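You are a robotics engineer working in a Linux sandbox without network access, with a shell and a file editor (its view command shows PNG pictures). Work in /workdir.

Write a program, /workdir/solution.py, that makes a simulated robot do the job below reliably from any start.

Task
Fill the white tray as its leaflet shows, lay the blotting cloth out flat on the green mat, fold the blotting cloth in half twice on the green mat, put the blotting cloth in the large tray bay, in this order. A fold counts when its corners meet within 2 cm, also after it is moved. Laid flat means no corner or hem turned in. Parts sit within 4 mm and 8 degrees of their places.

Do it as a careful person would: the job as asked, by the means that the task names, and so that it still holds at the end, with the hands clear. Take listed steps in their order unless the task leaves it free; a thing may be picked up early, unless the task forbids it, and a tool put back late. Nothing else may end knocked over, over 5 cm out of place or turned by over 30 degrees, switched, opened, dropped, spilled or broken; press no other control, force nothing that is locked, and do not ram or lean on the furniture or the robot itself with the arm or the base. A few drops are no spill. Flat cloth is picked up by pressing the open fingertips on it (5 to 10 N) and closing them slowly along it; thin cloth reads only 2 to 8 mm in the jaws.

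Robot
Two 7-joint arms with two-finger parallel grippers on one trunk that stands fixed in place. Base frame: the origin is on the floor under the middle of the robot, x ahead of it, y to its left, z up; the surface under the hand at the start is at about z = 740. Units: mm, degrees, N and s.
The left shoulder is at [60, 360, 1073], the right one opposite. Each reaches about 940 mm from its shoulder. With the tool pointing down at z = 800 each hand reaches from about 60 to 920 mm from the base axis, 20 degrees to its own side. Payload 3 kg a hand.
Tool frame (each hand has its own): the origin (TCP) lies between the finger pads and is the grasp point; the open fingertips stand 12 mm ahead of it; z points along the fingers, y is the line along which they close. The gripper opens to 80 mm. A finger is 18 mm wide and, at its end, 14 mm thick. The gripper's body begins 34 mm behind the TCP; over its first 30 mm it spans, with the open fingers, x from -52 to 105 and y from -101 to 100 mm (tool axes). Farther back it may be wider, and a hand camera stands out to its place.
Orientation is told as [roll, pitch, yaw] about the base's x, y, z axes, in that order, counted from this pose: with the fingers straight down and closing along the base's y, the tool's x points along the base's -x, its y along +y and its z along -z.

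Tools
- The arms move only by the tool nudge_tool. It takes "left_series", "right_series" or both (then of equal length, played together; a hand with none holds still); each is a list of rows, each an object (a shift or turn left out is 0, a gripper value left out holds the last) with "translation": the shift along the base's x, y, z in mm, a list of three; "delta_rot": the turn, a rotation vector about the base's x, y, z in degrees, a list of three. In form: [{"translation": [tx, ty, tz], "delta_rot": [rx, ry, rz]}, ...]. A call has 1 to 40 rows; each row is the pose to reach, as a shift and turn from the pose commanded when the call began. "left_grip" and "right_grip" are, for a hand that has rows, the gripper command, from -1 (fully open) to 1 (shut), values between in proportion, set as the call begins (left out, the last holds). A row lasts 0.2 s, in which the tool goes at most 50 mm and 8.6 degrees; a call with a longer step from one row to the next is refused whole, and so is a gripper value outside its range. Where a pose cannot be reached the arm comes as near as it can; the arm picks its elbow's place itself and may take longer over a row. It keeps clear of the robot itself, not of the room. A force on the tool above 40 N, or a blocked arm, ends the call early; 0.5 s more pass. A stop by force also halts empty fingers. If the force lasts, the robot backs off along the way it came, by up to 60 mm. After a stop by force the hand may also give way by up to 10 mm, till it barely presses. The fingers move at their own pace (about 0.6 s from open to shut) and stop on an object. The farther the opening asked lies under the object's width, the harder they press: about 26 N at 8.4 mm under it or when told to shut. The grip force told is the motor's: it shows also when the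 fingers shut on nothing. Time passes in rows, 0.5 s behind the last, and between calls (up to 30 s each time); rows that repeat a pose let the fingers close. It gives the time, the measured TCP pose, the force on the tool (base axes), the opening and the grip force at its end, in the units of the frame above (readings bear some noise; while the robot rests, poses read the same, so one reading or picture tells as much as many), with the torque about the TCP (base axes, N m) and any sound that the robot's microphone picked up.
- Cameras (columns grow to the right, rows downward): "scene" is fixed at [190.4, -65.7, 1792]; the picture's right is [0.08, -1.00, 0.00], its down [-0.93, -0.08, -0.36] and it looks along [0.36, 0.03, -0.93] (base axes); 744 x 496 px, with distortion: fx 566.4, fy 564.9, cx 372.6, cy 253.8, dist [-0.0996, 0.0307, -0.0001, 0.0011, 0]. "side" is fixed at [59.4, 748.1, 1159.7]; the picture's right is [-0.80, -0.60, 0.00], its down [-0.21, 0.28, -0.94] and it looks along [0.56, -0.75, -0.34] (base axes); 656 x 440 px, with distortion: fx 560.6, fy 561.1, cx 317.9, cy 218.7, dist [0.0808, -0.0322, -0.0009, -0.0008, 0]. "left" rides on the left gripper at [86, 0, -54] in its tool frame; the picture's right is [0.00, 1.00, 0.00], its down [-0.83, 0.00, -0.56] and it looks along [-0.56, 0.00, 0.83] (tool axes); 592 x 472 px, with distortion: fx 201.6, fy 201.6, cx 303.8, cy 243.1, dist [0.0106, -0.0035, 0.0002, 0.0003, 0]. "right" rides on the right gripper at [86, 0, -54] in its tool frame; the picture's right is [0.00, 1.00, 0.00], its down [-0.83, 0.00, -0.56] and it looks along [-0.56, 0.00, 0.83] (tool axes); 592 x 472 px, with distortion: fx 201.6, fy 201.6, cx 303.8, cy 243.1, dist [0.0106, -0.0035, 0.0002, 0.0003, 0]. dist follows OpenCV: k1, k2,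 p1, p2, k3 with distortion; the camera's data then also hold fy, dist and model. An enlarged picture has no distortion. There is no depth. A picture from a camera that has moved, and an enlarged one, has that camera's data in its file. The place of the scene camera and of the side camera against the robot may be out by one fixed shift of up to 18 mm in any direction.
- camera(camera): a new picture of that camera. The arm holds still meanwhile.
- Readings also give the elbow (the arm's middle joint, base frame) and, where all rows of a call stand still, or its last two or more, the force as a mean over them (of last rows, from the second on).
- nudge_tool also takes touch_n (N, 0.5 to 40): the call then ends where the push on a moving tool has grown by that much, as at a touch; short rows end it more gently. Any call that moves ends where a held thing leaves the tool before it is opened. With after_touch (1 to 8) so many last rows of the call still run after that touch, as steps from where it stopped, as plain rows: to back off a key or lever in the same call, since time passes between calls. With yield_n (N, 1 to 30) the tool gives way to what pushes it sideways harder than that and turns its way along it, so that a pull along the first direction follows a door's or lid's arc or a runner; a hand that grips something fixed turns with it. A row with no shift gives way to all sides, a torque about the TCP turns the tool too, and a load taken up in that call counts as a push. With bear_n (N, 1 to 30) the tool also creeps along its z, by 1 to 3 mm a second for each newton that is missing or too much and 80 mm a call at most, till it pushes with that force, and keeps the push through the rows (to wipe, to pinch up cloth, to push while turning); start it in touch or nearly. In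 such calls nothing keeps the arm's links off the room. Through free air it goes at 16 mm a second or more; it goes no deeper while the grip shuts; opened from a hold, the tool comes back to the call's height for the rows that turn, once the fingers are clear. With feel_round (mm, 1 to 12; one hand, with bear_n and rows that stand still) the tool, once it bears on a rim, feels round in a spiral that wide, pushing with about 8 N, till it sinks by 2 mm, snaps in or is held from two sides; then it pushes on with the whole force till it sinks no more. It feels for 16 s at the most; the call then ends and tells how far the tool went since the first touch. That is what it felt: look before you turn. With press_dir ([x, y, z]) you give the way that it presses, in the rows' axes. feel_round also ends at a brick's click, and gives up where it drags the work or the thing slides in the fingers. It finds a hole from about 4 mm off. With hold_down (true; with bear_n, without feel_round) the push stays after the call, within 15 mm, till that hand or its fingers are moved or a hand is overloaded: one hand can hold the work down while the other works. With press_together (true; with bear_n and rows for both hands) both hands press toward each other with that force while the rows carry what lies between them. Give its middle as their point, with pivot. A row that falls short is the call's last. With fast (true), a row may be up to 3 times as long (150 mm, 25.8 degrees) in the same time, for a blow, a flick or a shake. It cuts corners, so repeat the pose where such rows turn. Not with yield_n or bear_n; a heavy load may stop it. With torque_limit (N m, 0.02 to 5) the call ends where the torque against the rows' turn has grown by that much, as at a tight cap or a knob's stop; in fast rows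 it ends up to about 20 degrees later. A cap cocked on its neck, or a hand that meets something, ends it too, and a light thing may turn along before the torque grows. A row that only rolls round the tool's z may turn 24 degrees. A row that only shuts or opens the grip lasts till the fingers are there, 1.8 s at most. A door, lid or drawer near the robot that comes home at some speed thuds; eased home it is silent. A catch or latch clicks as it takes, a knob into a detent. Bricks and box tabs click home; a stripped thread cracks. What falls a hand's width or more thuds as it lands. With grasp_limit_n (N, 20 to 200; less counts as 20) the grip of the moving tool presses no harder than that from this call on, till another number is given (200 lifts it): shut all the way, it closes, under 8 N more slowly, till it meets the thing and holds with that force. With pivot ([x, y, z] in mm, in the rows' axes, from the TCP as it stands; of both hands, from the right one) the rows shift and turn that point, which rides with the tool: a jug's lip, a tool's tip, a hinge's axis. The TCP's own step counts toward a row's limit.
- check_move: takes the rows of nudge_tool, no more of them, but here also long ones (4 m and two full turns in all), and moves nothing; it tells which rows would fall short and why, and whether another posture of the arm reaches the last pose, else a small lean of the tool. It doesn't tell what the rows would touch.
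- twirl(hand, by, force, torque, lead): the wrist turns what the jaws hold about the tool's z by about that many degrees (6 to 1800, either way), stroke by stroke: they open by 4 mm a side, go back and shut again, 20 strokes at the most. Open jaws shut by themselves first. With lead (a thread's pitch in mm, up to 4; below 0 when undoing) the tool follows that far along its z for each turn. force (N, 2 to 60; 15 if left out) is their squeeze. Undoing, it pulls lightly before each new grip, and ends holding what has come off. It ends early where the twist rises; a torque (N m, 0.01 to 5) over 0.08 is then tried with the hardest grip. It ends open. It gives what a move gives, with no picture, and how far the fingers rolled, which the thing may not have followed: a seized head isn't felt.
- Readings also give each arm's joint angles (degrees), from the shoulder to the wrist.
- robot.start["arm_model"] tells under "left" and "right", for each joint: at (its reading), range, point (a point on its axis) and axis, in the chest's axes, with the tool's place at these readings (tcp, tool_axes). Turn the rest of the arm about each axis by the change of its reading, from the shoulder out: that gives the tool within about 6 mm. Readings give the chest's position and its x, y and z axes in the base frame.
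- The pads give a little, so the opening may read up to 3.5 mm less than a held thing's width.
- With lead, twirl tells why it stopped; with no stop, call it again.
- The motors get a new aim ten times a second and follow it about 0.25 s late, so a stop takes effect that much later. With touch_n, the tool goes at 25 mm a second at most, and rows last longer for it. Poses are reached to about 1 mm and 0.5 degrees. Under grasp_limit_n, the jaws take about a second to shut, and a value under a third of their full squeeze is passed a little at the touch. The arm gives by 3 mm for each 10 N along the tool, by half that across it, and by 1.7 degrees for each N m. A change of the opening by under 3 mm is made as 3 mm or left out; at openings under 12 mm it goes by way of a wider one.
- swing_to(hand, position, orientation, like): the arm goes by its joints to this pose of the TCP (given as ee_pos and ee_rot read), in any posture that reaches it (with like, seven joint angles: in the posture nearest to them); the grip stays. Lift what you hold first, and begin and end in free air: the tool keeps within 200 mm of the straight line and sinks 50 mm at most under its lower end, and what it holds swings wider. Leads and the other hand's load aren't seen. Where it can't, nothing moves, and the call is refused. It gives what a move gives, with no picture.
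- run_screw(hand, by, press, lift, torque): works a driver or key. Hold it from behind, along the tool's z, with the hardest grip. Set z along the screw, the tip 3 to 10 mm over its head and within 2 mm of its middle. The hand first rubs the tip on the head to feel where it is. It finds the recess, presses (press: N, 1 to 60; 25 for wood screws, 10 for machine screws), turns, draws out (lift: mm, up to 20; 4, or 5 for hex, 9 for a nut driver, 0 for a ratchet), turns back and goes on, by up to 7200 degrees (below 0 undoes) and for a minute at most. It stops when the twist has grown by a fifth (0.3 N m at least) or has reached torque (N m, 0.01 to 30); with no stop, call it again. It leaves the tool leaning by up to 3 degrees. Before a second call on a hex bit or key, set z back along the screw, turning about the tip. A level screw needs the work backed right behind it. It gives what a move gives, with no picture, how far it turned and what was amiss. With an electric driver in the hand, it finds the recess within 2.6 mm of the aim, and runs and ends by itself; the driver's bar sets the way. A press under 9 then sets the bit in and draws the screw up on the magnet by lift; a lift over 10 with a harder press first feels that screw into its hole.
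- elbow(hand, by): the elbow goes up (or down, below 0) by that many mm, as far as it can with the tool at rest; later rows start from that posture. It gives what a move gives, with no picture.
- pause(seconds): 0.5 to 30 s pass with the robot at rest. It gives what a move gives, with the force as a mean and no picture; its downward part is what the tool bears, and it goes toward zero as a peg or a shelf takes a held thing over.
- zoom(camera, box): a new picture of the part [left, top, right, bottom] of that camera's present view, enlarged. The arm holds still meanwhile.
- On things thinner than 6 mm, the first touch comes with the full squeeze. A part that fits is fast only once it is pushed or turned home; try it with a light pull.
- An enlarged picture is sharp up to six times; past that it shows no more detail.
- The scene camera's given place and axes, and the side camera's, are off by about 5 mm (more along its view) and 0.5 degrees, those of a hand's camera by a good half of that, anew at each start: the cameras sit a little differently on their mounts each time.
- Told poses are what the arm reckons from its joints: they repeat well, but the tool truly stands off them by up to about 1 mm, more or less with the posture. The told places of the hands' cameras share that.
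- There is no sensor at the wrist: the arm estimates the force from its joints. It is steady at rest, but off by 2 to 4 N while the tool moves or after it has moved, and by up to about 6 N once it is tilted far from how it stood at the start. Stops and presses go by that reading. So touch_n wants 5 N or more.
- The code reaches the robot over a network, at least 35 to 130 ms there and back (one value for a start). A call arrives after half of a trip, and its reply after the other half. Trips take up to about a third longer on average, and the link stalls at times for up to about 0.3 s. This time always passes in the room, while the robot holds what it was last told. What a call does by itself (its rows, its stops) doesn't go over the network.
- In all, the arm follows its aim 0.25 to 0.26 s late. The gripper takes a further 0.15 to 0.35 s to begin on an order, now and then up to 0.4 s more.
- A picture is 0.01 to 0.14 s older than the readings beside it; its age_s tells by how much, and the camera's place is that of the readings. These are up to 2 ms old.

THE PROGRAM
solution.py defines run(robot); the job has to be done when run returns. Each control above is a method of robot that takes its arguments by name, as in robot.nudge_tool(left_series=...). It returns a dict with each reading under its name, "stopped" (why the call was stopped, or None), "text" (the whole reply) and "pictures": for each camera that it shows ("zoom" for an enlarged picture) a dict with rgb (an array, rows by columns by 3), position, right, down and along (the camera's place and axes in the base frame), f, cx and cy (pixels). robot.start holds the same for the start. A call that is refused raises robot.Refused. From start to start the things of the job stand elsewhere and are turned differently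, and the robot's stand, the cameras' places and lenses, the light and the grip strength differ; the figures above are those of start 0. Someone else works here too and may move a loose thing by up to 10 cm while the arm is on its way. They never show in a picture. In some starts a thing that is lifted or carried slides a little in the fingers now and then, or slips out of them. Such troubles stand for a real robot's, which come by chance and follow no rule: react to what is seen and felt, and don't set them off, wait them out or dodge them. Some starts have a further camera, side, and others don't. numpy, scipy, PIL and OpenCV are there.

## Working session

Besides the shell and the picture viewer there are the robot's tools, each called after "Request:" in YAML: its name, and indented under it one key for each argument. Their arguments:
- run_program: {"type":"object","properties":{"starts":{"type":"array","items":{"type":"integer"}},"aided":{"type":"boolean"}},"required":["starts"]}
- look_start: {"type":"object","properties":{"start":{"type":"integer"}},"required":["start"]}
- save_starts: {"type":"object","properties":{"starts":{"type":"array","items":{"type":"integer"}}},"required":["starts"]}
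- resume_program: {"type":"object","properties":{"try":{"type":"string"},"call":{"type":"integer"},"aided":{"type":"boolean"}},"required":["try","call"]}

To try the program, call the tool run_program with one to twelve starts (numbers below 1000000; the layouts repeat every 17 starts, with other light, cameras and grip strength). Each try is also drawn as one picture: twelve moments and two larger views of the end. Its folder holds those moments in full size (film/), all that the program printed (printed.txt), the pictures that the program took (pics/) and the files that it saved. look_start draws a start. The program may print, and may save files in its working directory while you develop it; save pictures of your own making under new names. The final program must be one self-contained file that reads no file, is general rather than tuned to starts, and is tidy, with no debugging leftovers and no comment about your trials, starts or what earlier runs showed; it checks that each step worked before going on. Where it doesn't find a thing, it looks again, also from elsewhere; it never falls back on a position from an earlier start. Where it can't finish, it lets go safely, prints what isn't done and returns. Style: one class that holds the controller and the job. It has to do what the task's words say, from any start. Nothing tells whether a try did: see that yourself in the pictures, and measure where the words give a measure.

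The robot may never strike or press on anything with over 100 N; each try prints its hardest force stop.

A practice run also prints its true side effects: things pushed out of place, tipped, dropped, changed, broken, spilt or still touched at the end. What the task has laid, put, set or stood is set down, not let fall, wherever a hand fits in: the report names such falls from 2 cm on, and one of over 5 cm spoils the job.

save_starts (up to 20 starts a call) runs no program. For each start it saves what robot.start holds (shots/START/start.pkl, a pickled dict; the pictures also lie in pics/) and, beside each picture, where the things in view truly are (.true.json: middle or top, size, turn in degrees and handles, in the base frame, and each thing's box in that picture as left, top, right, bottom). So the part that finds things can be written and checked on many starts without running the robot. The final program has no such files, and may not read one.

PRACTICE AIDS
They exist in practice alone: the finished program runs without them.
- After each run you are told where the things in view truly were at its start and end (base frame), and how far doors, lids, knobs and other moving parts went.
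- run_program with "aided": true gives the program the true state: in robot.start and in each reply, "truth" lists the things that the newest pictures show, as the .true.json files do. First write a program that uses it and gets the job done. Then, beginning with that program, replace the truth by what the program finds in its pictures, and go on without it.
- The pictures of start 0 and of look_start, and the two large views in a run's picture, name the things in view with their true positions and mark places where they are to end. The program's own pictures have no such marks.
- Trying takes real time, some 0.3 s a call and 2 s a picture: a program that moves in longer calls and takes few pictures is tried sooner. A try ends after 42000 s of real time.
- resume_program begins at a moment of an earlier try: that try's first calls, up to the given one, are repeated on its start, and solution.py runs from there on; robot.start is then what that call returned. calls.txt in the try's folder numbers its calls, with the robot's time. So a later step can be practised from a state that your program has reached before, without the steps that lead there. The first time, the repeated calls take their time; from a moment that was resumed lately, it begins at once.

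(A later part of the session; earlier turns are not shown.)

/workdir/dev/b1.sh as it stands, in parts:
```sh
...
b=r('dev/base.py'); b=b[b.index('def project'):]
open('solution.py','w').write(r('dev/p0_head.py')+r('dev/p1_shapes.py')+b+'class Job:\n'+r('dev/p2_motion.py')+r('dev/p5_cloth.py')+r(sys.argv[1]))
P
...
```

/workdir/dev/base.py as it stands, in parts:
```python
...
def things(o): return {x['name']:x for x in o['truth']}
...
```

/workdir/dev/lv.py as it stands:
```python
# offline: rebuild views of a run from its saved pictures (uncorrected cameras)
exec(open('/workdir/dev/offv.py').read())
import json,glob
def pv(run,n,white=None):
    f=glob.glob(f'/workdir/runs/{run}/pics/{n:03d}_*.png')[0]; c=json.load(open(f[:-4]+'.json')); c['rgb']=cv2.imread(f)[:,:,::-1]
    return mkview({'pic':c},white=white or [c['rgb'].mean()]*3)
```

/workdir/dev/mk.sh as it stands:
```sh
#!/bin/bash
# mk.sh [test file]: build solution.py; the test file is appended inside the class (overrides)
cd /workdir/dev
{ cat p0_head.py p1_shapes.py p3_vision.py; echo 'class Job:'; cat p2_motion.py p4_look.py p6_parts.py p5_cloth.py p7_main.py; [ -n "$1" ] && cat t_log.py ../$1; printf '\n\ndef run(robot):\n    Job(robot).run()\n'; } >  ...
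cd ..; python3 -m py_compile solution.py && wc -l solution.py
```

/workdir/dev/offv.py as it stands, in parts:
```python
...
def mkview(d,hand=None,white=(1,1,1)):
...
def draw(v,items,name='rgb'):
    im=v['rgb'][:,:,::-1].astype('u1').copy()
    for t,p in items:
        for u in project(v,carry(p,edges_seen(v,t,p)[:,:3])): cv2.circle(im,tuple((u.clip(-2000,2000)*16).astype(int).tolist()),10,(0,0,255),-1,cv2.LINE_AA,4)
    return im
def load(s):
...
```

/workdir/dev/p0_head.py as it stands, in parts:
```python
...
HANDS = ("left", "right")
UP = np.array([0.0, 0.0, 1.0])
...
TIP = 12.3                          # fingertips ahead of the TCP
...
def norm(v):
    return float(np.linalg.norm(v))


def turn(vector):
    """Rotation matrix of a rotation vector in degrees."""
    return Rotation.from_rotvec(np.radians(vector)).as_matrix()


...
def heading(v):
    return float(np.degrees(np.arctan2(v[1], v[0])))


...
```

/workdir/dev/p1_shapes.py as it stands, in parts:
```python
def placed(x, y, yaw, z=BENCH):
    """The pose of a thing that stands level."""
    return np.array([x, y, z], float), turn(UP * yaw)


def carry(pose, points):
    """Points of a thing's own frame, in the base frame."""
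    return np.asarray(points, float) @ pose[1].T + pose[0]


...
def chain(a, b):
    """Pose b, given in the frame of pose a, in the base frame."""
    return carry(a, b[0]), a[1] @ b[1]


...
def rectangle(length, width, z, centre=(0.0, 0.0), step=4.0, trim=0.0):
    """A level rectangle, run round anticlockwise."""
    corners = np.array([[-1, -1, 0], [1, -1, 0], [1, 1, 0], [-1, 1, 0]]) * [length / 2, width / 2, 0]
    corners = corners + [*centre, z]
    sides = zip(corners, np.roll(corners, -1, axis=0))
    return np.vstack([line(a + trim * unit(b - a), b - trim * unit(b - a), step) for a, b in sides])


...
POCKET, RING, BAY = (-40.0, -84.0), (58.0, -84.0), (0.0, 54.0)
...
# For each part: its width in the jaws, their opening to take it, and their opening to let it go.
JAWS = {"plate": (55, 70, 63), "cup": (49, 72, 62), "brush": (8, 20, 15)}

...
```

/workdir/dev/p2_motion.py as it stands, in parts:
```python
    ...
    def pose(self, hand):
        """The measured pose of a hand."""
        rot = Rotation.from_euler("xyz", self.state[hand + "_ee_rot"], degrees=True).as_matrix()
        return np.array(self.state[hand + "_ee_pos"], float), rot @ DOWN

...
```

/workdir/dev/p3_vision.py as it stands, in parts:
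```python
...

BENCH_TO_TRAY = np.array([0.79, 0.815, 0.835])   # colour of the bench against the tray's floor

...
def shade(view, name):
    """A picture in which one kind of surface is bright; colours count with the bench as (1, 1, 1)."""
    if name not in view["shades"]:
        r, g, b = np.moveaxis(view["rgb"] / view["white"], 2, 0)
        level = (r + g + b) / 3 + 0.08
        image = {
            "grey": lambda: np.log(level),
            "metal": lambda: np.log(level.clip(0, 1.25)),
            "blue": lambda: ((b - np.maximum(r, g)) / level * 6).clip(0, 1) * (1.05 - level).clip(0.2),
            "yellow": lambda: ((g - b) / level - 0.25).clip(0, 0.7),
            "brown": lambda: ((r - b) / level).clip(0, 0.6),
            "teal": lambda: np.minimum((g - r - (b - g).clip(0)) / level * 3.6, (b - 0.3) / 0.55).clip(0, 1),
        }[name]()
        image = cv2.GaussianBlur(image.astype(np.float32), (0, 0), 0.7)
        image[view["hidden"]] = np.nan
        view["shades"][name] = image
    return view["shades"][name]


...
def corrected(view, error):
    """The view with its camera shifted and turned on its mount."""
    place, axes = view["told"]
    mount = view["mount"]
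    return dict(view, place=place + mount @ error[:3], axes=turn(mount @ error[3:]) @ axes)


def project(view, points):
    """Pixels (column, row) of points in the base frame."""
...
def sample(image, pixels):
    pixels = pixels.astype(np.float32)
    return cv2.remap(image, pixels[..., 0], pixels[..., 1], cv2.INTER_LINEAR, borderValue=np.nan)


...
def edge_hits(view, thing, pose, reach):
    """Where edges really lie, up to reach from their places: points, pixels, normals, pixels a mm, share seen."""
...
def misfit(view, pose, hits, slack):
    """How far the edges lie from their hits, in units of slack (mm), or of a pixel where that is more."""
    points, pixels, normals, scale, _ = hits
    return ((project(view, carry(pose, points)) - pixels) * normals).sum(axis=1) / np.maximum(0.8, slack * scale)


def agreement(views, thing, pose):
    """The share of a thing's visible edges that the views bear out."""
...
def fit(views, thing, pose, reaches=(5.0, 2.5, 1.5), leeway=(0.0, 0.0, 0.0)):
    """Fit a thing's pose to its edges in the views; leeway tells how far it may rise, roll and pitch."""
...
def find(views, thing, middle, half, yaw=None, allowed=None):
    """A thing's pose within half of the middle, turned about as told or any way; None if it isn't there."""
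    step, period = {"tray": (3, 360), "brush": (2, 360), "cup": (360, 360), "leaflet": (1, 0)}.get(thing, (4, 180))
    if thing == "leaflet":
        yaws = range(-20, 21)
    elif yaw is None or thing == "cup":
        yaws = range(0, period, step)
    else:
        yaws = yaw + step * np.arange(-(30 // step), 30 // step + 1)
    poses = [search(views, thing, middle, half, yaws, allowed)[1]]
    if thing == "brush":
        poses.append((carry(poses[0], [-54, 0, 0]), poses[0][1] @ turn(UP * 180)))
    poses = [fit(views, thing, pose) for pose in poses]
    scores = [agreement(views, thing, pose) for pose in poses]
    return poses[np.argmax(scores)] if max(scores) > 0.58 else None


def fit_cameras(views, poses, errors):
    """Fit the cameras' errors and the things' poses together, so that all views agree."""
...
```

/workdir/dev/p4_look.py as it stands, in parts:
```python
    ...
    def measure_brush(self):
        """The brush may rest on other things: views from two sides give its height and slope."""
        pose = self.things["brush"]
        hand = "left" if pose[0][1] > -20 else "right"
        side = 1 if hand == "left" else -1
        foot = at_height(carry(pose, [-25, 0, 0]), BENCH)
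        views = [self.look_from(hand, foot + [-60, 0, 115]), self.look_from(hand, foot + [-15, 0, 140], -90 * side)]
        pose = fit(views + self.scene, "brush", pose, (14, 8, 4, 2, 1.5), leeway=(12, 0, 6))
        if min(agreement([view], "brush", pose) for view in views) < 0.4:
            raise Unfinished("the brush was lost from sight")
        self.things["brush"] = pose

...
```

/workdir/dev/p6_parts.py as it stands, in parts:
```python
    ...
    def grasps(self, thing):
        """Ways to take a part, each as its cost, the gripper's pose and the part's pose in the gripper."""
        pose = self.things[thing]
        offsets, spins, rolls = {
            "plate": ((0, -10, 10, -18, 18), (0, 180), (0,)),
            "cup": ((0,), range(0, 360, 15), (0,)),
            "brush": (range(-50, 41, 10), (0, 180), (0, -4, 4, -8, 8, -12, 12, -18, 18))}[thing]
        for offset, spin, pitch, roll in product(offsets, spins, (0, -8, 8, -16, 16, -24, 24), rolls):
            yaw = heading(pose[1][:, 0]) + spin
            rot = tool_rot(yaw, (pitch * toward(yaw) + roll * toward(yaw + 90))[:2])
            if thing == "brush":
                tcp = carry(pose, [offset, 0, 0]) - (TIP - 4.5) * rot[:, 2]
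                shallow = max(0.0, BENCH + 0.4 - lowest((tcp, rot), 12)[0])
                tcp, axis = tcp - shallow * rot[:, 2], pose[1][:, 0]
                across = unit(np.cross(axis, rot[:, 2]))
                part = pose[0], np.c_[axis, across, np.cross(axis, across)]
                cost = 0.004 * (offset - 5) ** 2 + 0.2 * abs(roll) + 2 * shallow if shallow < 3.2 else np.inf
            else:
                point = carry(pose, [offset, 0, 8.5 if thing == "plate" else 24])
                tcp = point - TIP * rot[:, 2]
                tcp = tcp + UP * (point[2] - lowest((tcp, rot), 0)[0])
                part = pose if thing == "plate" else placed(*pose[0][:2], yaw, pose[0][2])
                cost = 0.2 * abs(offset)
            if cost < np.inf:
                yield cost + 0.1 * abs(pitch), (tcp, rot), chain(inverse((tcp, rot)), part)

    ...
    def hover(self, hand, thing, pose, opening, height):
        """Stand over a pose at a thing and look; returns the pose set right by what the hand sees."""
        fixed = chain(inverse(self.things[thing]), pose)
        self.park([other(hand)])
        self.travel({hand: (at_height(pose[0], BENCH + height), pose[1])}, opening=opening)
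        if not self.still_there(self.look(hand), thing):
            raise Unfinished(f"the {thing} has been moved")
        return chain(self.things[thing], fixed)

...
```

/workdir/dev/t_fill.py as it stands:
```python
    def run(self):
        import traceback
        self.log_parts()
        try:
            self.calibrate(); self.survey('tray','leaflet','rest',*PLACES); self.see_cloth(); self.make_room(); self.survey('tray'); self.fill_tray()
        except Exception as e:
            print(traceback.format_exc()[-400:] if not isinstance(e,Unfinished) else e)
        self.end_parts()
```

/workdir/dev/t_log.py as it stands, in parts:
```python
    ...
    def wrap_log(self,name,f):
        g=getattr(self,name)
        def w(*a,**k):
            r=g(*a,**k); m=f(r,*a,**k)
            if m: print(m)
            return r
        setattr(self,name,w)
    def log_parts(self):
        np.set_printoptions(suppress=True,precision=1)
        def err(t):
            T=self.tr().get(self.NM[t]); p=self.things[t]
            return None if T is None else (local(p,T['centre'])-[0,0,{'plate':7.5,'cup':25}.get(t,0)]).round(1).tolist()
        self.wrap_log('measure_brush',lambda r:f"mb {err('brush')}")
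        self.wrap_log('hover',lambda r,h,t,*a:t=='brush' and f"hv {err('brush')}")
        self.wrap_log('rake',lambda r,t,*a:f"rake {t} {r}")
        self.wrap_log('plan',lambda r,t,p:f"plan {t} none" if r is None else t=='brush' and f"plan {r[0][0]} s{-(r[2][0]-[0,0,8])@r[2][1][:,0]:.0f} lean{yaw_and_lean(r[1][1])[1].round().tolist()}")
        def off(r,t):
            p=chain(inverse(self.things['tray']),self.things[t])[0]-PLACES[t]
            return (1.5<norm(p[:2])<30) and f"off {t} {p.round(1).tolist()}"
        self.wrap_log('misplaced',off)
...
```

Request:
run_program:
  starts: [23,32]
  aided: true

```text
start 23: the program ran to its end; ended at 413 s after 278 calls; force stops 0; side effects: none; picture: runs/040_start23/film.png
truly, at the start (base frame, mm): build-up tray middle [590.0, 57.0, 752.0], turned -89.0 degrees; welled mixing plate middle [766.0, 308.0, 747.0], turned 26.0 degrees; rinsing cup middle [797.0, 404.0, 765.0], turned 142.0 degrees; build-up brush middle [841.0, 77.0, 744.0], turned 104.0 degrees; blotting cloth middle [576.0, 355.0, 743.0], its own corners [[433.0, 399.0, 741.0], [448.0, 271.0, 741.0], [704.0, 251.0, 741.0], [657.0, 282.0, 752.0]], 60% lying open; green mat top [605.0, -205.0, 740.0], turned -90.0 degrees; large tray bay top [644.0, 58.0, 744.0], turned -89.0 degrees; wooden brush rest middle [797.0, 80.0, 752.0], turned -76.0 degrees; premolar section middle [850.0, -52.0, 762.0], turned -90.0 degrees; premolar die middle [850.0, -94.0, 760.0], turned -90.0 degrees; incisor section middle [851.0, -136.0, 763.0], turned -90.0 degrees; molar die middle [850.0, -178.0, 760.0], turned -90.0 degrees; double molar section middle [895.0, -52.0, 762.0], turned -90.0 degrees; canine die middle [895.0,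 -94.0, 760.0], turned -90.0 degrees; single molar section middle [895.0, -136.0, 762.0], turned -90.0 degrees; die rack middle [895.0, -115.0, 753.0], turned -90.0 degrees
truly, at the end (base frame, mm): build-up tray middle [578.0, 56.0, 752.0], turned -87.0 degrees; welled mixing plate middle [493.0, 93.0, 751.0], turned -87.0 degrees; rinsing cup middle [498.0, -5.0, 769.0], turned 150.0 degrees; build-up brush middle [526.0, -185.0, 744.0], turned 90.0 degrees; blotting cloth middle [576.0, 355.0, 743.0], its own corners [[433.0, 399.0, 741.0], [448.0, 271.0, 741.0], [704.0, 251.0, 741.0], [657.0, 282.0, 752.0]], 60% lying open; green mat top [605.0, -205.0, 740.0], turned -90.0 degrees; large tray bay top [632.0, 58.0, 744.0], turned -87.0 degrees
mb [0.3, 0.1, 0.4]
plan brush none
plan brush none
rake rest True
mb [0.4, 0.2, 0.6]
plan brush none
plan brush none
hv [1.4, 0.6, 0.5]
rake brush True
mb [0.2, 0.7, 0.5]
plan brush none
plan l s40 lean[3.0, 2.0]
hv [4.0, 1.4, 0.3]
mb [-53.8, -2.0, -4.0]
plan l s0 lean[0.0, 0.0]
hv [-52.4, -0.1, -3.9]
Trying again: the brush left the fingers.
mb [-54.4, -1.6, -4.4]
plan l s0 lean[0.0, 0.0]
hv [-52.4, 0.3, -4.3]
mb [-0.1, -0.1, -0.5]
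plan brush none
plan r s20 lean[0.0, 0.0]
hv [-4.5, 0.2, -0.3]
mb [-53.6, -2.8, -2.8]
plan r s0 lean[0.0, 0.0]
hv [-55.2, 0.0, -2.8]
mb [0.9, -0.0, 0.2]
plan brush none
plan r s20 lean[4.0, 0.0]
hv [1.0, 1.0, 0.2]
the brush is not in its place
END [[-1, 1, -1], [-1, 1, 0], [238, 70, -19]] 412.2

start 32: the program ran to its end; ended at 232 s after 149 calls; force stops 0; side effects: none; picture: runs/040_start32/film.png
truly, at the start (base frame, mm): build-up tray middle [574.0, -115.0, 752.0], turned 2.0 degrees; welled mixing plate middle [762.0, 104.0, 753.0], turned 171.0 degrees; rinsing cup middle [727.0, 219.0, 765.0], turned -79.0 degrees; build-up brush middle [784.0, 53.0, 745.0], turned 76.0 degrees; blotting cloth middle [504.0, 161.0, 743.0], its own corners [[360.0, 203.0, 741.0], [377.0, 74.0, 741.0], [633.0, 59.0, 741.0], [585.0, 89.0, 753.0]], 60% lying open; green mat top [555.0, -405.0, 740.0], turned -90.0 degrees; large tray bay top [572.0, -61.0, 744.0], turned 2.0 degrees; premolar section middle [800.0, -253.0, 762.0], turned -90.0 degrees; premolar die middle [800.0, -294.0, 760.0], turned -90.0 degrees; wooden brush rest middle [739.0, -86.0, 752.0], turned -95.0 degrees; incisor section middle [801.0, -336.0, 763.0], turned -90.0 degrees; double molar section middle [845.0, -252.0, 762.0], turned -90.0 degrees; molar die middle [800.0, -378.0, 760.0], turned -90.0 degrees; canine die middle [845.0, -294.0, 760.0], turned -90.0 degrees; single molar section middle [845.0, -336.0, 762.0], turned -90.0 degrees; die rack middle [845.0, -315.0, 753.0], turned -90.0 degrees
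truly, at the end (base frame, mm): build-up tray middle [575.0, -115.0, 752.0], turned 2.0 degrees; welled mixing plate middle [538.0, -201.0, 751.0], turned -178.0 degrees; rinsing cup middle [636.0, -197.0, 769.0], turned -86.0 degrees; build-up brush middle [581.0, -249.0, 763.0], turned 2.0 degrees; blotting cloth middle [504.0, 161.0, 743.0], its own corners [[360.0, 203.0, 741.0], [377.0, 74.0, 741.0], [633.0, 59.0, 741.0], [585.0, 89.0, 753.0]], 60% lying open; green mat top [555.0, -405.0, 740.0], turned -90.0 degrees; large tray bay top [572.0, -61.0, 744.0], turned 2.0 degrees
mb [-0.5, 0.5, 1.0]
off cup [2.4, -3.2, 0.0]
mb [-0.5, -0.0, -0.4]
plan brush none
plan brush none
hv [-2.2, -0.4, -0.4]
rake brush True
mb [-0.4, 0.3, -0.0]
plan r s-20 lean[4.0, 0.0]
hv [0.1, 0.7, -0.1]
off brush [1.9, 0.3, -0.0]
END [[0, -1, 0], [0, 0, 0], [1, 0, 0]] 230.9
```

```bash
cd /workdir; python3 - <<'E'
def sub(f,a,b,cnt=1):
    s=open(f).read(); assert a in s,(f,a); open(f,'w').write(s.replace(a,b,cnt))
sub('dev/p3_vision.py','((g - b) / level - 0.25).clip(0, 0.7)','((np.minimum(r, g) - b) / level - 0.25).clip(0, 0.7)')
sub('dev/p1_shapes.py','(8, 20, 15)','(8, 20, 14)')
f='dev/p6_parts.py'
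sub(f,'(TIP - 4.5) * rot','(TIP - 6) * rot')
sub(f,'BENCH + 0.4 - lowest','BENCH - 0.7 - lowest')
sub(f,'if shallow < 3.2 else','if shallow < 3 else')
sub(f,'        return chain(self.things[thing], fixed)','        return pose if thing == "brush" else chain(self.things[thing], fixed)')
sub('dev/t_log.py','''f"off {t} {p.round(1).tolist()}"''','''f"off {t} {p.round(1).tolist()} err {err(t)}"''')
sub('dev/t_log.py','''        self.wrap_log('hover',lambda r,h,t,*a:t=='brush' and f"hv {err('brush')}")\n''','')
sub('dev/t_log.py','''lambda r:f"mb {err('brush')}")''','''lambda r:(e:=err('brush')) and norm(e)>1.3 and f"mb {e}")''')
E
ls runs/040_start23/pics | grep -E 'png' | awk -F_ '$1>150 && $1<215' | tr '\n' ' '
```

```text
156_zoom.png 157_zoom.png 158_zoom.png 159_zoom.png 162_right.png 165_right.png 166_scene.png 169_left.png 170_scene.png 182_zoom.png 183_zoom.png 184_zoom.png 185_zoom.png 188_right.png 192_right.png 193_scene.png 197_left.png 198_scene.png 204_left.png 214_zoom.png 
```

```bash
cd /workdir; python3 - <<'E'
exec(open('/workdir/dev/lv.py').read())
ims=[]
for n in (162,165,169):
    v=pv('040_start23',n); 
    px=v['rgb'].reshape(-1,3); lum=px.mean(1); grey=px[(np.ptp(px,axis=1)<0.3*lum)&(lum>90)]
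    v['white']=np.median(grey,axis=0); print(v['white'])
    ims.append(np.vstack([v['rgb'][:,:,::-1],np.repeat(np.nan_to_num(shade(v,'yellow'))[...,None]*360,3,2)]))
cv2.imwrite('/tmp/m.png',cv2.resize(np.hstack(ims).clip(0,255).astype('u1'),None,fx=.7,fy=.7,interpolation=cv2.INTER_AREA))
E
```

```text
[112. 110. 111.]
[120. 118. 118.]
[103. 108. 110.]
```

View /tmp/m.png

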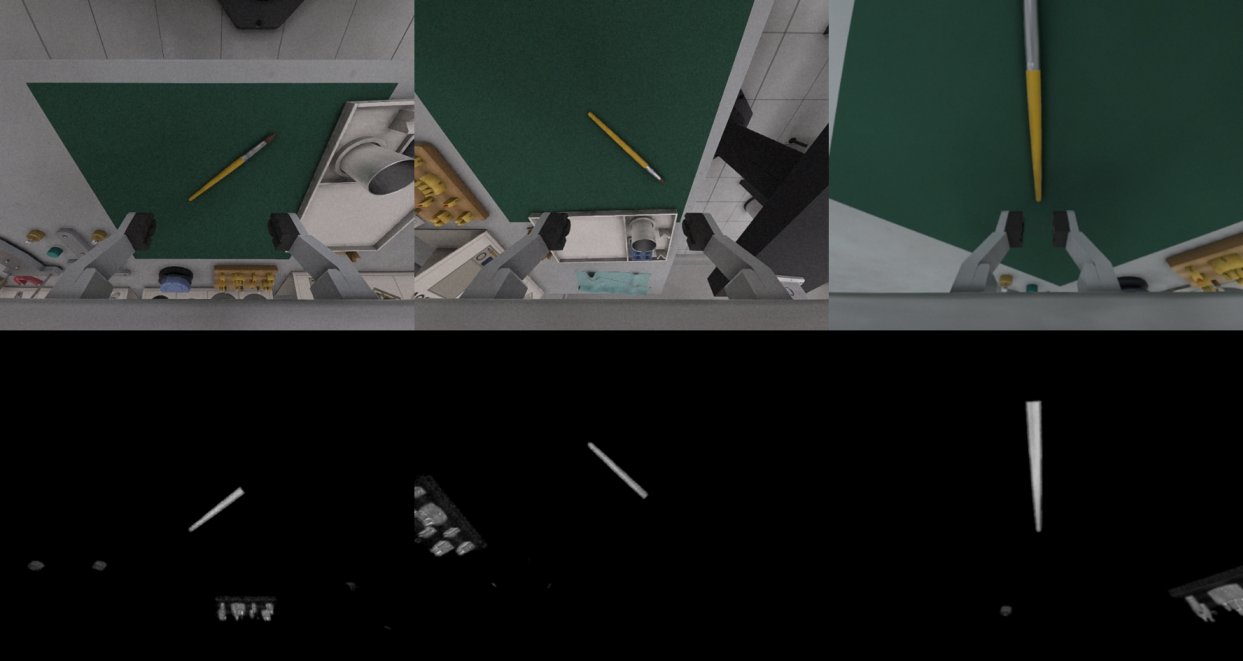

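```bash
cd /workdir; python3 - <<'E'
def sub(f,a,b,cnt=1):
    s=open(f).read(); assert a in s,(f,a); open(f,'w').write(s.replace(a,b,cnt))
sub('dev/p3_vision.py','''        poses.append((carry(poses[0], [-54, 0, 0]), poses[0][1] @ turn(UP * 180)))''','''        poses.append(reversed_brush(poses[0]))''')
sub('dev/p3_vision.py','''BENCH_TO_TRAY =''','''def reversed_brush(pose):
    """The pose of a brush whose handle lies in the same place, the other way round."""
    return carry(pose, [-54, 0, 0]), pose[1] @ turn(UP * 180)


BENCH_TO_TRAY =''')
sub('dev/p4_look.py','''        pose = fit(views + self.scene, "brush", pose, (14, 8, 4, 2, 1.5), leeway=(12, 0, 6))
''','''        pose = max((fit(views + self.scene, "brush", guess, (14, 8, 4, 2, 1.5), leeway=(12, 0, 6))
                    for guess in (pose, reversed_brush(pose))),
                   key=lambda option: agreement(views + self.scene, "brush", option))
''')
E
bash dev/mk.sh dev/t_fill.py
```

```text
1299 solution.py
```

Request:
run_program:
  starts: [23,3,5,8,13,7]
  aided: true

```text
start 23: the program ran to its end; ended at 430 s after 265 calls; force stops 0; side effects: none; picture: runs/041_start23/film.png
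truly, at the start (base frame, mm): build-up tray middle [590.0, 57.0, 752.0], turned -89.0 degrees; welled mixing plate middle [766.0, 308.0, 747.0], turned 26.0 degrees; rinsing cup middle [797.0, 404.0, 765.0], turned 142.0 degrees; build-up brush middle [841.0, 77.0, 744.0], turned 104.0 degrees; blotting cloth middle [576.0, 355.0, 743.0], its own corners [[433.0, 399.0, 741.0], [448.0, 271.0, 741.0], [704.0, 251.0, 741.0], [657.0, 282.0, 752.0]], 60% lying open; green mat top [605.0, -205.0, 740.0], turned -90.0 degrees; large tray bay top [644.0, 58.0, 744.0], turned -89.0 degrees; wooden brush rest middle [797.0, 80.0, 752.0], turned -76.0 degrees; premolar section middle [850.0, -52.0, 762.0], turned -90.0 degrees; premolar die middle [850.0, -94.0, 760.0], turned -90.0 degrees; incisor section middle [851.0, -136.0, 763.0], turned -90.0 degrees; molar die middle [850.0, -178.0, 760.0], turned -90.0 degrees; double molar section middle [895.0, -52.0, 762.0], turned -90.0 degrees; canine die middle [895.0, -94.0, 760.0], turned -90.0 degrees; single molar section middle [895.0, -136.0, 762.0], turned -90.0 degrees; die rack middle [895.0, -115.0, 753.0], turned -90.0 degrees
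truly, at the end (base frame, mm): build-up tray middle [579.0, 56.0, 752.0], turned -87.0 degrees; welled mixing plate middle [494.0, 92.0, 751.0], turned -88.0 degrees; rinsing cup middle [498.0, -6.0, 769.0], turned 155.0 degrees; build-up brush middle [443.0, 104.0, 763.0], turned 93.0 degrees; blotting cloth middle [576.0, 355.0, 743.0], its own corners [[433.0, 399.0, 741.0], [448.0, 271.0, 741.0], [704.0, 251.0, 741.0], [657.0, 282.0, 752.0]], 60% lying open; green mat top [605.0, -205.0, 740.0], turned -90.0 degrees; large tray bay top [633.0, 59.0, 744.0], turned -87.0 degrees
plan brush none
plan brush none
rake rest True
plan brush none
plan brush none
rake brush True
plan brush none
plan l s40 lean[0.0, 0.0]
mb [-54.1, -2.2, -2.7]
plan l s0 lean[0.0, 0.0]
plan brush none
plan r s20 lean[4.0, 0.0]
Trying again: the brush left the fingers.
mb [-53.0, -0.3, -1.0]
plan l s10 lean[0.0, 0.0]
plan brush none
plan r s30 lean[4.0, 0.0]
mb [-53.9, -0.4, -3.9]
plan l s-10 lean[0.0, 0.0]
the brush is not in its place
END [[0, 1, -1], [0, 0, 0], [-55, 1, 0]] 428.7

start 3: the program ran to its end; ended at 249 s after 138 calls; force stops 0; side effects: none; picture: runs/041_start3/film.png
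truly, at the start (base frame, mm): build-up tray middle [418.0, -139.0, 752.0], turned 174.0 degrees; welled mixing plate middle [666.0, 179.0, 747.0], turned 90.0 degrees; rinsing cup middle [685.0, 291.0, 765.0], turned 95.0 degrees; build-up brush middle [669.0, 133.0, 759.0], turned 117.0 degrees; blotting cloth middle [404.0, 193.0, 743.0], its own corners [[260.0, 232.0, 741.0], [279.0, 105.0, 741.0], [535.0, 93.0, 741.0], [487.0, 123.0, 752.0]], 59% lying open; green mat top [455.0, -355.0, 740.0], turned -90.0 degrees; large tray bay top [413.0, -193.0, 744.0], turned 174.0 degrees; wooden brush rest middle [645.0, -23.0, 752.0], turned -90.0 degrees; premolar section middle [700.0, -203.0, 762.0], turned -90.0 degrees; premolar die middle [700.0, -244.0, 760.0], turned -90.0 degrees; incisor section middle [701.0, -286.0, 763.0], turned -90.0 degrees; molar die middle [700.0, -328.0, 760.0], turned -90.0 degrees; double molar section middle [745.0, -202.0, 762.0], turned -90.0 degrees; canine die middle [745.0, -244.0, 760.0], turned -90.0 degrees; single molar section middle [745.0, -286.0, 762.0], turned -90.0 degrees; build-up tray leaflet middle [865.0, 75.0, 873.0], turned -96.0 degrees
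truly, at the end (base frame, mm): build-up tray middle [419.0, -96.0, 752.0], turned 179.0 degrees; welled mixing plate middle [461.0, -12.0, 751.0], turned 179.0 degrees; rinsing cup middle [363.0, -11.0, 769.0], turned 89.0 degrees; build-up brush middle [420.0, 38.0, 763.0], turned 179.0 degrees; blotting cloth middle [404.0, 193.0, 743.0], its own corners [[260.0, 232.0, 741.0], [279.0, 105.0, 741.0], [535.0, 93.0, 741.0], [487.0, 123.0, 752.0]], 59% lying open; green mat top [455.0, -355.0, 740.0], turned -90.0 degrees; large tray bay top [419.0, -150.0, 744.0], turned 179.0 degrees; ball nut middle [535.0, -593.0, 752.0], turned -90.0 degrees; ball nut middle [535.0, -727.0, 752.0], turned -90.0 degrees; joint cover middle [602.0, -593.0, 747.0], turned -90.0 degrees; joint cover middle [602.0, -727.0, 747.0], turned -90.0 degrees
truly, parts that move: door lever turns from 0 (shut) to 40 (open) degrees: -0 at the start, -0 to -0 on the way, -0 at the end
plan l s30 lean[0.0, 0.0]
Trying again: the brush left the fingers.
Trying again: the cup has been moved.
mb [1.4, -0.1, -0.3]
plan l s20 lean[0.0, 0.0]
END [[-1, -1, 0], [-1, 0, 0], [1, 1, 0]] 248.1

start 5: the program ran to its end; ended at 472 s after 301 calls; force stops 0; side effects: none; picture: runs/041_start5/film.png
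truly, at the start (base frame, mm): build-up tray middle [523.0, -11.0, 752.0], turned 85.0 degrees; welled mixing plate middle [746.0, 240.0, 747.0], turned -90.0 degrees; rinsing cup middle [715.0, 365.0, 765.0], turned -61.0 degrees; build-up brush middle [758.0, 158.0, 753.0], turned -81.0 degrees; blotting cloth middle [522.0, 296.0, 742.0], its own corners [[376.0, 333.0, 741.0], [398.0, 206.0, 741.0], [655.0, 198.0, 741.0], [606.0, 227.0, 752.0]], 59% lying open; green mat top [555.0, -255.0, 740.0], turned -90.0 degrees; large tray bay top [470.0, -6.0, 744.0], turned 85.0 degrees; premolar section middle [800.0, -103.0, 762.0], turned -90.0 degrees; premolar die middle [800.0, -144.0, 760.0], turned -90.0 degrees; build-up tray leaflet middle [894.0, 176.0, 873.0], turned -88.0 degrees; wooden brush rest middle [745.0, 77.0, 752.0], turned -90.0 degrees; incisor section middle [801.0, -186.0, 763.0], turned -90.0 degrees; molar die middle [800.0, -228.0, 760.0], turned -90.0 degrees; double molar section middle [845.0, -102.0, 762.0], turned -90.0 degrees; canine die middle [845.0, -144.0, 760.0], turned -90.0 degrees; single molar section middle [845.0, -186.0, 762.0], turned -90.0 degrees
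truly, at the end (base frame, mm): build-up tray middle [523.0, -11.0, 752.0], turned 85.0 degrees; welled mixing plate middle [603.0, -59.0, 751.0], turned -95.0 degrees; rinsing cup middle [612.0, 40.0, 769.0], turned -59.0 degrees; build-up brush middle [656.0, -25.0, 763.0], turned 85.0 degrees; blotting cloth middle [522.0, 296.0, 742.0], its own corners [[376.0, 333.0, 741.0], [398.0, 206.0, 741.0], [655.0, 198.0, 741.0], [606.0, 227.0, 752.0]], 59% lying open; green mat top [555.0, -255.0, 740.0], turned -90.0 degrees; large tray bay top [469.0, -6.0, 744.0], turned 85.0 degrees
mb [-1.6, 0.2, -2.2]
plan l s0 lean[18.0, 3.0]
plan plate none
plan plate none
Trying again: the plate has been moved.
mb [-52.7, 1.1, -4.8]
plan l s10 lean[0.0, 0.0]
mb [-1.0, 0.5, -2.9]
plan brush none
plan r s-10 lean[-8.0, 1.0]
mb [-53.3, 1.6, -5.0]
plan r s10 lean[0.0, 0.0]
mb [-1.3, -0.2, -2.3]
plan brush none
plan l s20 lean[0.0, 0.0]
mb [-53.2, 1.8, -5.1]
plan l s10 lean[0.0, 0.0]
mb [-1.4, -0.2, -2.7]
plan brush none
plan l s-10 lean[-8.0, 1.0]
mb [-0.6, 0.2, -6.0]
plan r s10 lean[0.0, 0.0]
END [[-1, 0, -1], [1, 0, 0], [-2, 1, 0]] 470.5

start 8: the program ran to its end; ended at 242 s after 151 calls; force stops 1, the hardest at 40 N; side effects: none; picture: runs/041_start8/film.png
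truly, at the start (base frame, mm): build-up tray middle [520.0, 41.0, 752.0], turned -91.0 degrees; welled mixing plate middle [721.0, 221.0, 747.0], turned -92.0 degrees; rinsing cup middle [765.0, 334.0, 765.0], turned -135.0 degrees; build-up brush middle [799.0, 104.0, 760.0], turned -86.0 degrees; blotting cloth middle [500.0, 298.0, 742.0], its own corners [[354.0, 331.0, 741.0], [378.0, 204.0, 741.0], [635.0, 204.0, 741.0], [586.0, 232.0, 752.0]], 60% lying open; green mat top [555.0, -255.0, 740.0], turned -90.0 degrees; large tray bay top [574.0, 40.0, 744.0], turned -91.0 degrees; incisor section middle [801.0, -186.0, 763.0], turned -90.0 degrees; premolar die middle [800.0, -144.0, 760.0], turned -90.0 degrees; molar die middle [800.0, -228.0, 760.0], turned -90.0 degrees; premolar section middle [800.0, -103.0, 762.0], turned -90.0 degrees; single molar section middle [845.0, -186.0, 762.0], turned -90.0 degrees; canine die middle [845.0, -144.0, 760.0], turned -90.0 degrees; canine section middle [845.0, -228.0, 763.0], turned -90.0 degrees; double molar section middle [845.0, -102.0, 762.0], turned -90.0 degrees; die rack middle [845.0, -165.0, 753.0], turned -90.0 degrees
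truly, at the end (base frame, mm): build-up tray middle [524.0, 42.0, 752.0], turned -91.0 degrees; welled mixing plate middle [440.0, 82.0, 751.0], turned -91.0 degrees; rinsing cup middle [439.0, -15.0, 769.0], turned -131.0 degrees; build-up brush middle [390.0, 45.0, 763.0], turned -91.0 degrees; blotting cloth middle [500.0, 298.0, 742.0], its own corners [[354.0, 331.0, 741.0], [378.0, 204.0, 741.0], [635.0, 204.0, 741.0], [586.0, 232.0, 752.0]], 60% lying open; green mat top [555.0, -255.0, 740.0], turned -90.0 degrees; large tray bay top [578.0, 41.0, 744.0], turned -91.0 degrees
mb [-0.1, 1.7, -3.2]
plan l s-0 lean[4.0, 0.0]
Trying again: the brush left the fingers.
plan l s-10 lean[18.0, 0.0]
Trying again: the brush was not caught.
plan l s0 lean[18.0, 1.0]
Trying again: something lies in the way to the brush.
plan r s0 lean[18.0, 1.0]
END [[1, -1, 0], [0, 0, 0], [-1, 0, 0]] 241.2

start 13: the program ran to its end; ended at 293 s after 186 calls; force stops 0; side effects: none; picture: runs/041_start13/film.png
truly, at the start (base frame, mm): build-up tray middle [472.0, 48.0, 752.0], turned 28.0 degrees; welled mixing plate middle [705.0, 303.0, 747.0], turned -78.0 degrees; rinsing cup middle [669.0, 415.0, 765.0], turned -75.0 degrees; build-up brush middle [733.0, 176.0, 744.0], turned 84.0 degrees; blotting cloth middle [481.0, 355.0, 742.0], its own corners [[337.0, 399.0, 741.0], [354.0, 270.0, 741.0], [610.0, 251.0, 741.0], [562.0, 282.0, 752.0]], 60% lying open; green mat top [505.0, -205.0, 740.0], turned -90.0 degrees; large tray bay top [447.0, 95.0, 744.0], turned 28.0 degrees; wooden brush rest middle [695.0, 127.0, 752.0], turned -90.0 degrees; build-up tray leaflet middle [870.0, 233.0, 873.0], turned -91.0 degrees
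truly, at the end (base frame, mm): build-up tray middle [473.0, 72.0, 752.0], turned 9.0 degrees; welled mixing plate middle [446.0, -17.0, 751.0], turned -171.0 degrees; rinsing cup middle [544.0, -2.0, 769.0], turned -68.0 degrees; build-up brush middle [493.0, -60.0, 763.0], turned 9.0 degrees; blotting cloth middle [481.0, 355.0, 742.0], its own corners [[337.0, 399.0, 741.0], [354.0, 270.0, 741.0], [610.0, 251.0, 741.0], [562.0, 282.0, 752.0]], 60% lying open; green mat top [505.0, -205.0, 740.0], turned -90.0 degrees; large tray bay top [465.0, 126.0, 744.0], turned 9.0 degrees; ball nut middle [585.0, -577.0, 752.0], turned -90.0 degrees
mb [-2.6, 0.6, 1.7]
plan brush none
plan brush none
rake brush True
mb [-1.5, 0.8, -0.4]
plan brush none
plan brush none
rake brush False
Trying again: no way to take the brush was found.
mb [-1.5, 1.1, 0.6]
plan brush none
plan l s40 lean[5.0, -6.0]
mb [-53.8, -2.0, -1.5]
plan l s0 lean[0.0, 0.0]
plan l s20 lean[-1.0, 4.0]
END [[-1, 0, 0], [1, 0, 0], [-1, 1, 0]] 292.1

start 7: the program ran to its end; ended at 189 s after 113 calls; force stops 0; side effects: none; picture: runs/041_start7/film.png
truly, at the start (base frame, mm): build-up tray middle [591.0, -134.0, 752.0], turned -156.0 degrees; welled mixing plate middle [820.0, 153.0, 747.0], turned 34.0 degrees; rinsing cup middle [709.0, 309.0, 765.0], turned 28.0 degrees; build-up brush middle [838.0, -40.0, 763.0], turned -116.0 degrees; blotting cloth middle [555.0, 192.0, 743.0], its own corners [[409.0, 230.0, 741.0], [431.0, 101.0, 741.0], [688.0, 95.0, 741.0], [638.0, 123.0, 753.0]], 59% lying open; green mat top [605.0, -355.0, 740.0], turned -90.0 degrees; large tray bay top [614.0, -183.0, 744.0], turned -156.0 degrees; premolar die middle [850.0, -244.0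, 760.0], turned -90.0 degrees; premolar section middle [850.0, -203.0, 762.0], turned -90.0 degrees; incisor section middle [851.0, -286.0, 763.0], turned -90.0 degrees; molar die middle [850.0, -328.0, 760.0], turned -90.0 degrees; canine die middle [895.0, -244.0, 760.0], turned -90.0 degrees; double molar section middle [895.0, -202.0, 762.0], turned -90.0 degrees; single molar section middle [895.0, -286.0, 762.0], turned -90.0 degrees; die rack middle [895.0, -265.0, 753.0], turned -90.0 degrees; canine section middle [895.0, -328.0, 763.0], turned -90.0 degrees
truly, at the end (base frame, mm): build-up tray middle [591.0, -91.0, 752.0], turned -175.0 degrees; welled mixing plate middle [625.0, -4.0, 751.0], turned 4.0 degrees; rinsing cup middle [526.0, -12.0, 769.0], turned 29.0 degrees; build-up brush middle [582.0, 42.0, 763.0], turned -175.0 degrees; blotting cloth middle [555.0, 192.0, 743.0], its own corners [[409.0, 230.0, 741.0], [431.0, 101.0, 741.0], [688.0, 95.0, 741.0], [638.0, 123.0, 753.0]], 59% lying open; green mat top [605.0, -355.0, 740.0], turned -90.0 degrees; large tray bay top [595.0, -145.0, 744.0], turned -175.0 degrees
mb [-0.6, 0.4, -2.0]
plan r s9 lean[11.0, 13.0]
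END [[-1, 0, 0], [0, 0, 0], [-3, 1, 0]] 187.9
```

```bash
cd /workdir; cat >> dev/lv.py <<'E'
def hv(run,n):
    """view of a saved picture with the mount of a hand camera and finger masks"""
    f=glob.glob(f'/workdir/runs/{run}/pics/{n:03d}_*.png')[0]; c=json.load(open(f[:-4]+'.json')); c['rgb']=cv2.imread(f)[:,:,::-1]
    cam=f[:-4].split('_')[-1]; v=mkview({'pic':c},white=[c['rgb'].mean()]*3)
    if cam in HANDS:
        M=np.array([[0,1,0],[-.83,0,-.56],[-.56,0,.83]]).T; v['mount']=np.c_[c['right'],c['down'],c['along']]@np.linalg.inv(M); v['camera']=cam; v['hidden'][425:]=True
    return v
def calib(run,tray,mat):
    ns=sorted(int(f.split('/')[-1][:3]) for f in glob.glob(f'/workdir/runs/{run}/pics/*.png') if not f.split('/')[-1].startswith('000'))
    V=[hv(run,n) for n in ns[1:9]]
    err,P=fit_cameras(V,{'mat':placed(*mat,0),'tray':placed(*tray)},{c:np.zeros(6) for c in ('scene','left','right')}); W={}
    for v in (V[0],V[3],V[-1]):
        v=corrected(v,err[v['camera']]); W[v['camera']]=np.median(sample(v['rgb'],project(v,carry(P['tray'],rectangle(100,100,4,BAY)[:,:3]))[None])[0],axis=0)*BENCH_TO_TRAY
    def get(n):
        v=hv(run,n); return dict(corrected(v,err[v['camera']]),white=W[v['camera']],shades={})
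    return get
E
ls runs/041_start5/pics | grep png | awk -F_ '$1>120 && $1<200' | tr '\n' ' '; echo;  ls runs/041_start8/pics | grep png | awk -F_ '$1>70' | tr '\n' ' '
```

```text
121_zoom.png 122_zoom.png 123_zoom.png 125_left.png 130_right.png 133_right.png 134_scene.png 137_left.png 144_left.png 154_zoom.png 155_zoom.png 156_zoom.png 157_zoom.png 160_right.png 163_right.png 164_scene.png 167_right.png 183_zoom.png 184_zoom.png 185_zoom.png 186_zoom.png 189_right.png 192_right.png 193_scene.png 196_right.png 
072_left.png 080_zoom.png 081_zoom.png 082_zoom.png 083_zoom.png 086_left.png 088_left.png 091_left.png 092_scene.png 094_left.png 106_zoom.png 107_zoom.png 108_zoom.png 109_zoom.png 112_left.png 114_left.png 115_scene.png 117_left.png 129_zoom.png 130_zoom.png 131_zoom.png 132_zoom.png 134_left.png 136_left.png 137_scene.png 139_left.png 144_zoom.png 145_zoom.png 146_zoom.png 147_zoom.png 149_left.png 151_left.png 152_scene.png 157_right.png 163_right.png 171_zoom.png 172_zoom.png 173_zoom.png 174_zoom.png 175_scene.png 
```

```bash
cd /workdir; cat > /tmp/b1.py <<'E'
exec(open('/workdir/dev/lv.py').read())
np.set_printoptions(suppress=True,precision=1)
get=calib('041_start5',(523,-11,85),(555,-255))
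V=[get(130),get(133)]; S=[get(n) for n in (120,121,122,123)]
p=find(S,'brush',np.array([555,-255,744.5]),200); print(p[0],heading(p[1][:,0]))
ims=[]
for g in (p,reversed_brush(p)):
    q=fit(V+S,'brush',g,(14,8,4,2,1.5),leeway=(12,0,6)); print(q[0],q[1][:,0],[round(agreement([v],'brush',q),2) for v in V],round(agreement(S,'brush',q),2),round(agreement(S,'brush',g),2))
    row=[]
    for v in V+[max(S,key=lambda v:agreement([v],'brush',q))]:
        c=project(v,carry(q,[-27,0,0])).astype(int); im=np.pad(draw(v,[('brush',q)]),((150,150),(150,150),(0,0)))[c[1]+30:c[1]+270,c[0]+30:c[0]+270]; row.append(cv2.resize(im,None,fx=1.8,fy=1.8))
        h=edge_hits(v,'brush',q,3.0); m=misfit(v,q,h,0.001)*.8/h[3]; s=h[0][:,0]; fl=np.abs(h[0][:,1])>2.55
        print('   ',[round(float(m[fl&(s>=a)&(s<a+30)].mean()),1) for a in (-85,-55,-25,5)],len(m))
    ims.append(np.hstack(row))
cv2.imwrite('/tmp/m.png',np.vstack(ims))
E
python3 /tmp/b1.py
```

```text
[ 479.5 -200.5  744.5] 89.44154891965665
[ 479.5 -196.3  741.8] [ 0.   1.  -0.1] [np.float64(0.47), np.float64(0.1)] 0.63 0.63
    [0.7, -0.0, 1.3, 1.0] 54
    [-0.0, -0.7, -1.0, 3.1] 25
    [0.5, 0.8, 0.0, -0.7] 72
[ 480.1 -250.3  740.5] [ 0. -1.  0.] [np.float64(0.43), np.float64(0.07)] 0.65 0.44
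    [0.0, 0.6, 1.1, 0.5] 46
    [-2.4, -1.4, -1.2, -1.3] 41
    [0.8, 0.6, 0.4, 0.7] 80
```

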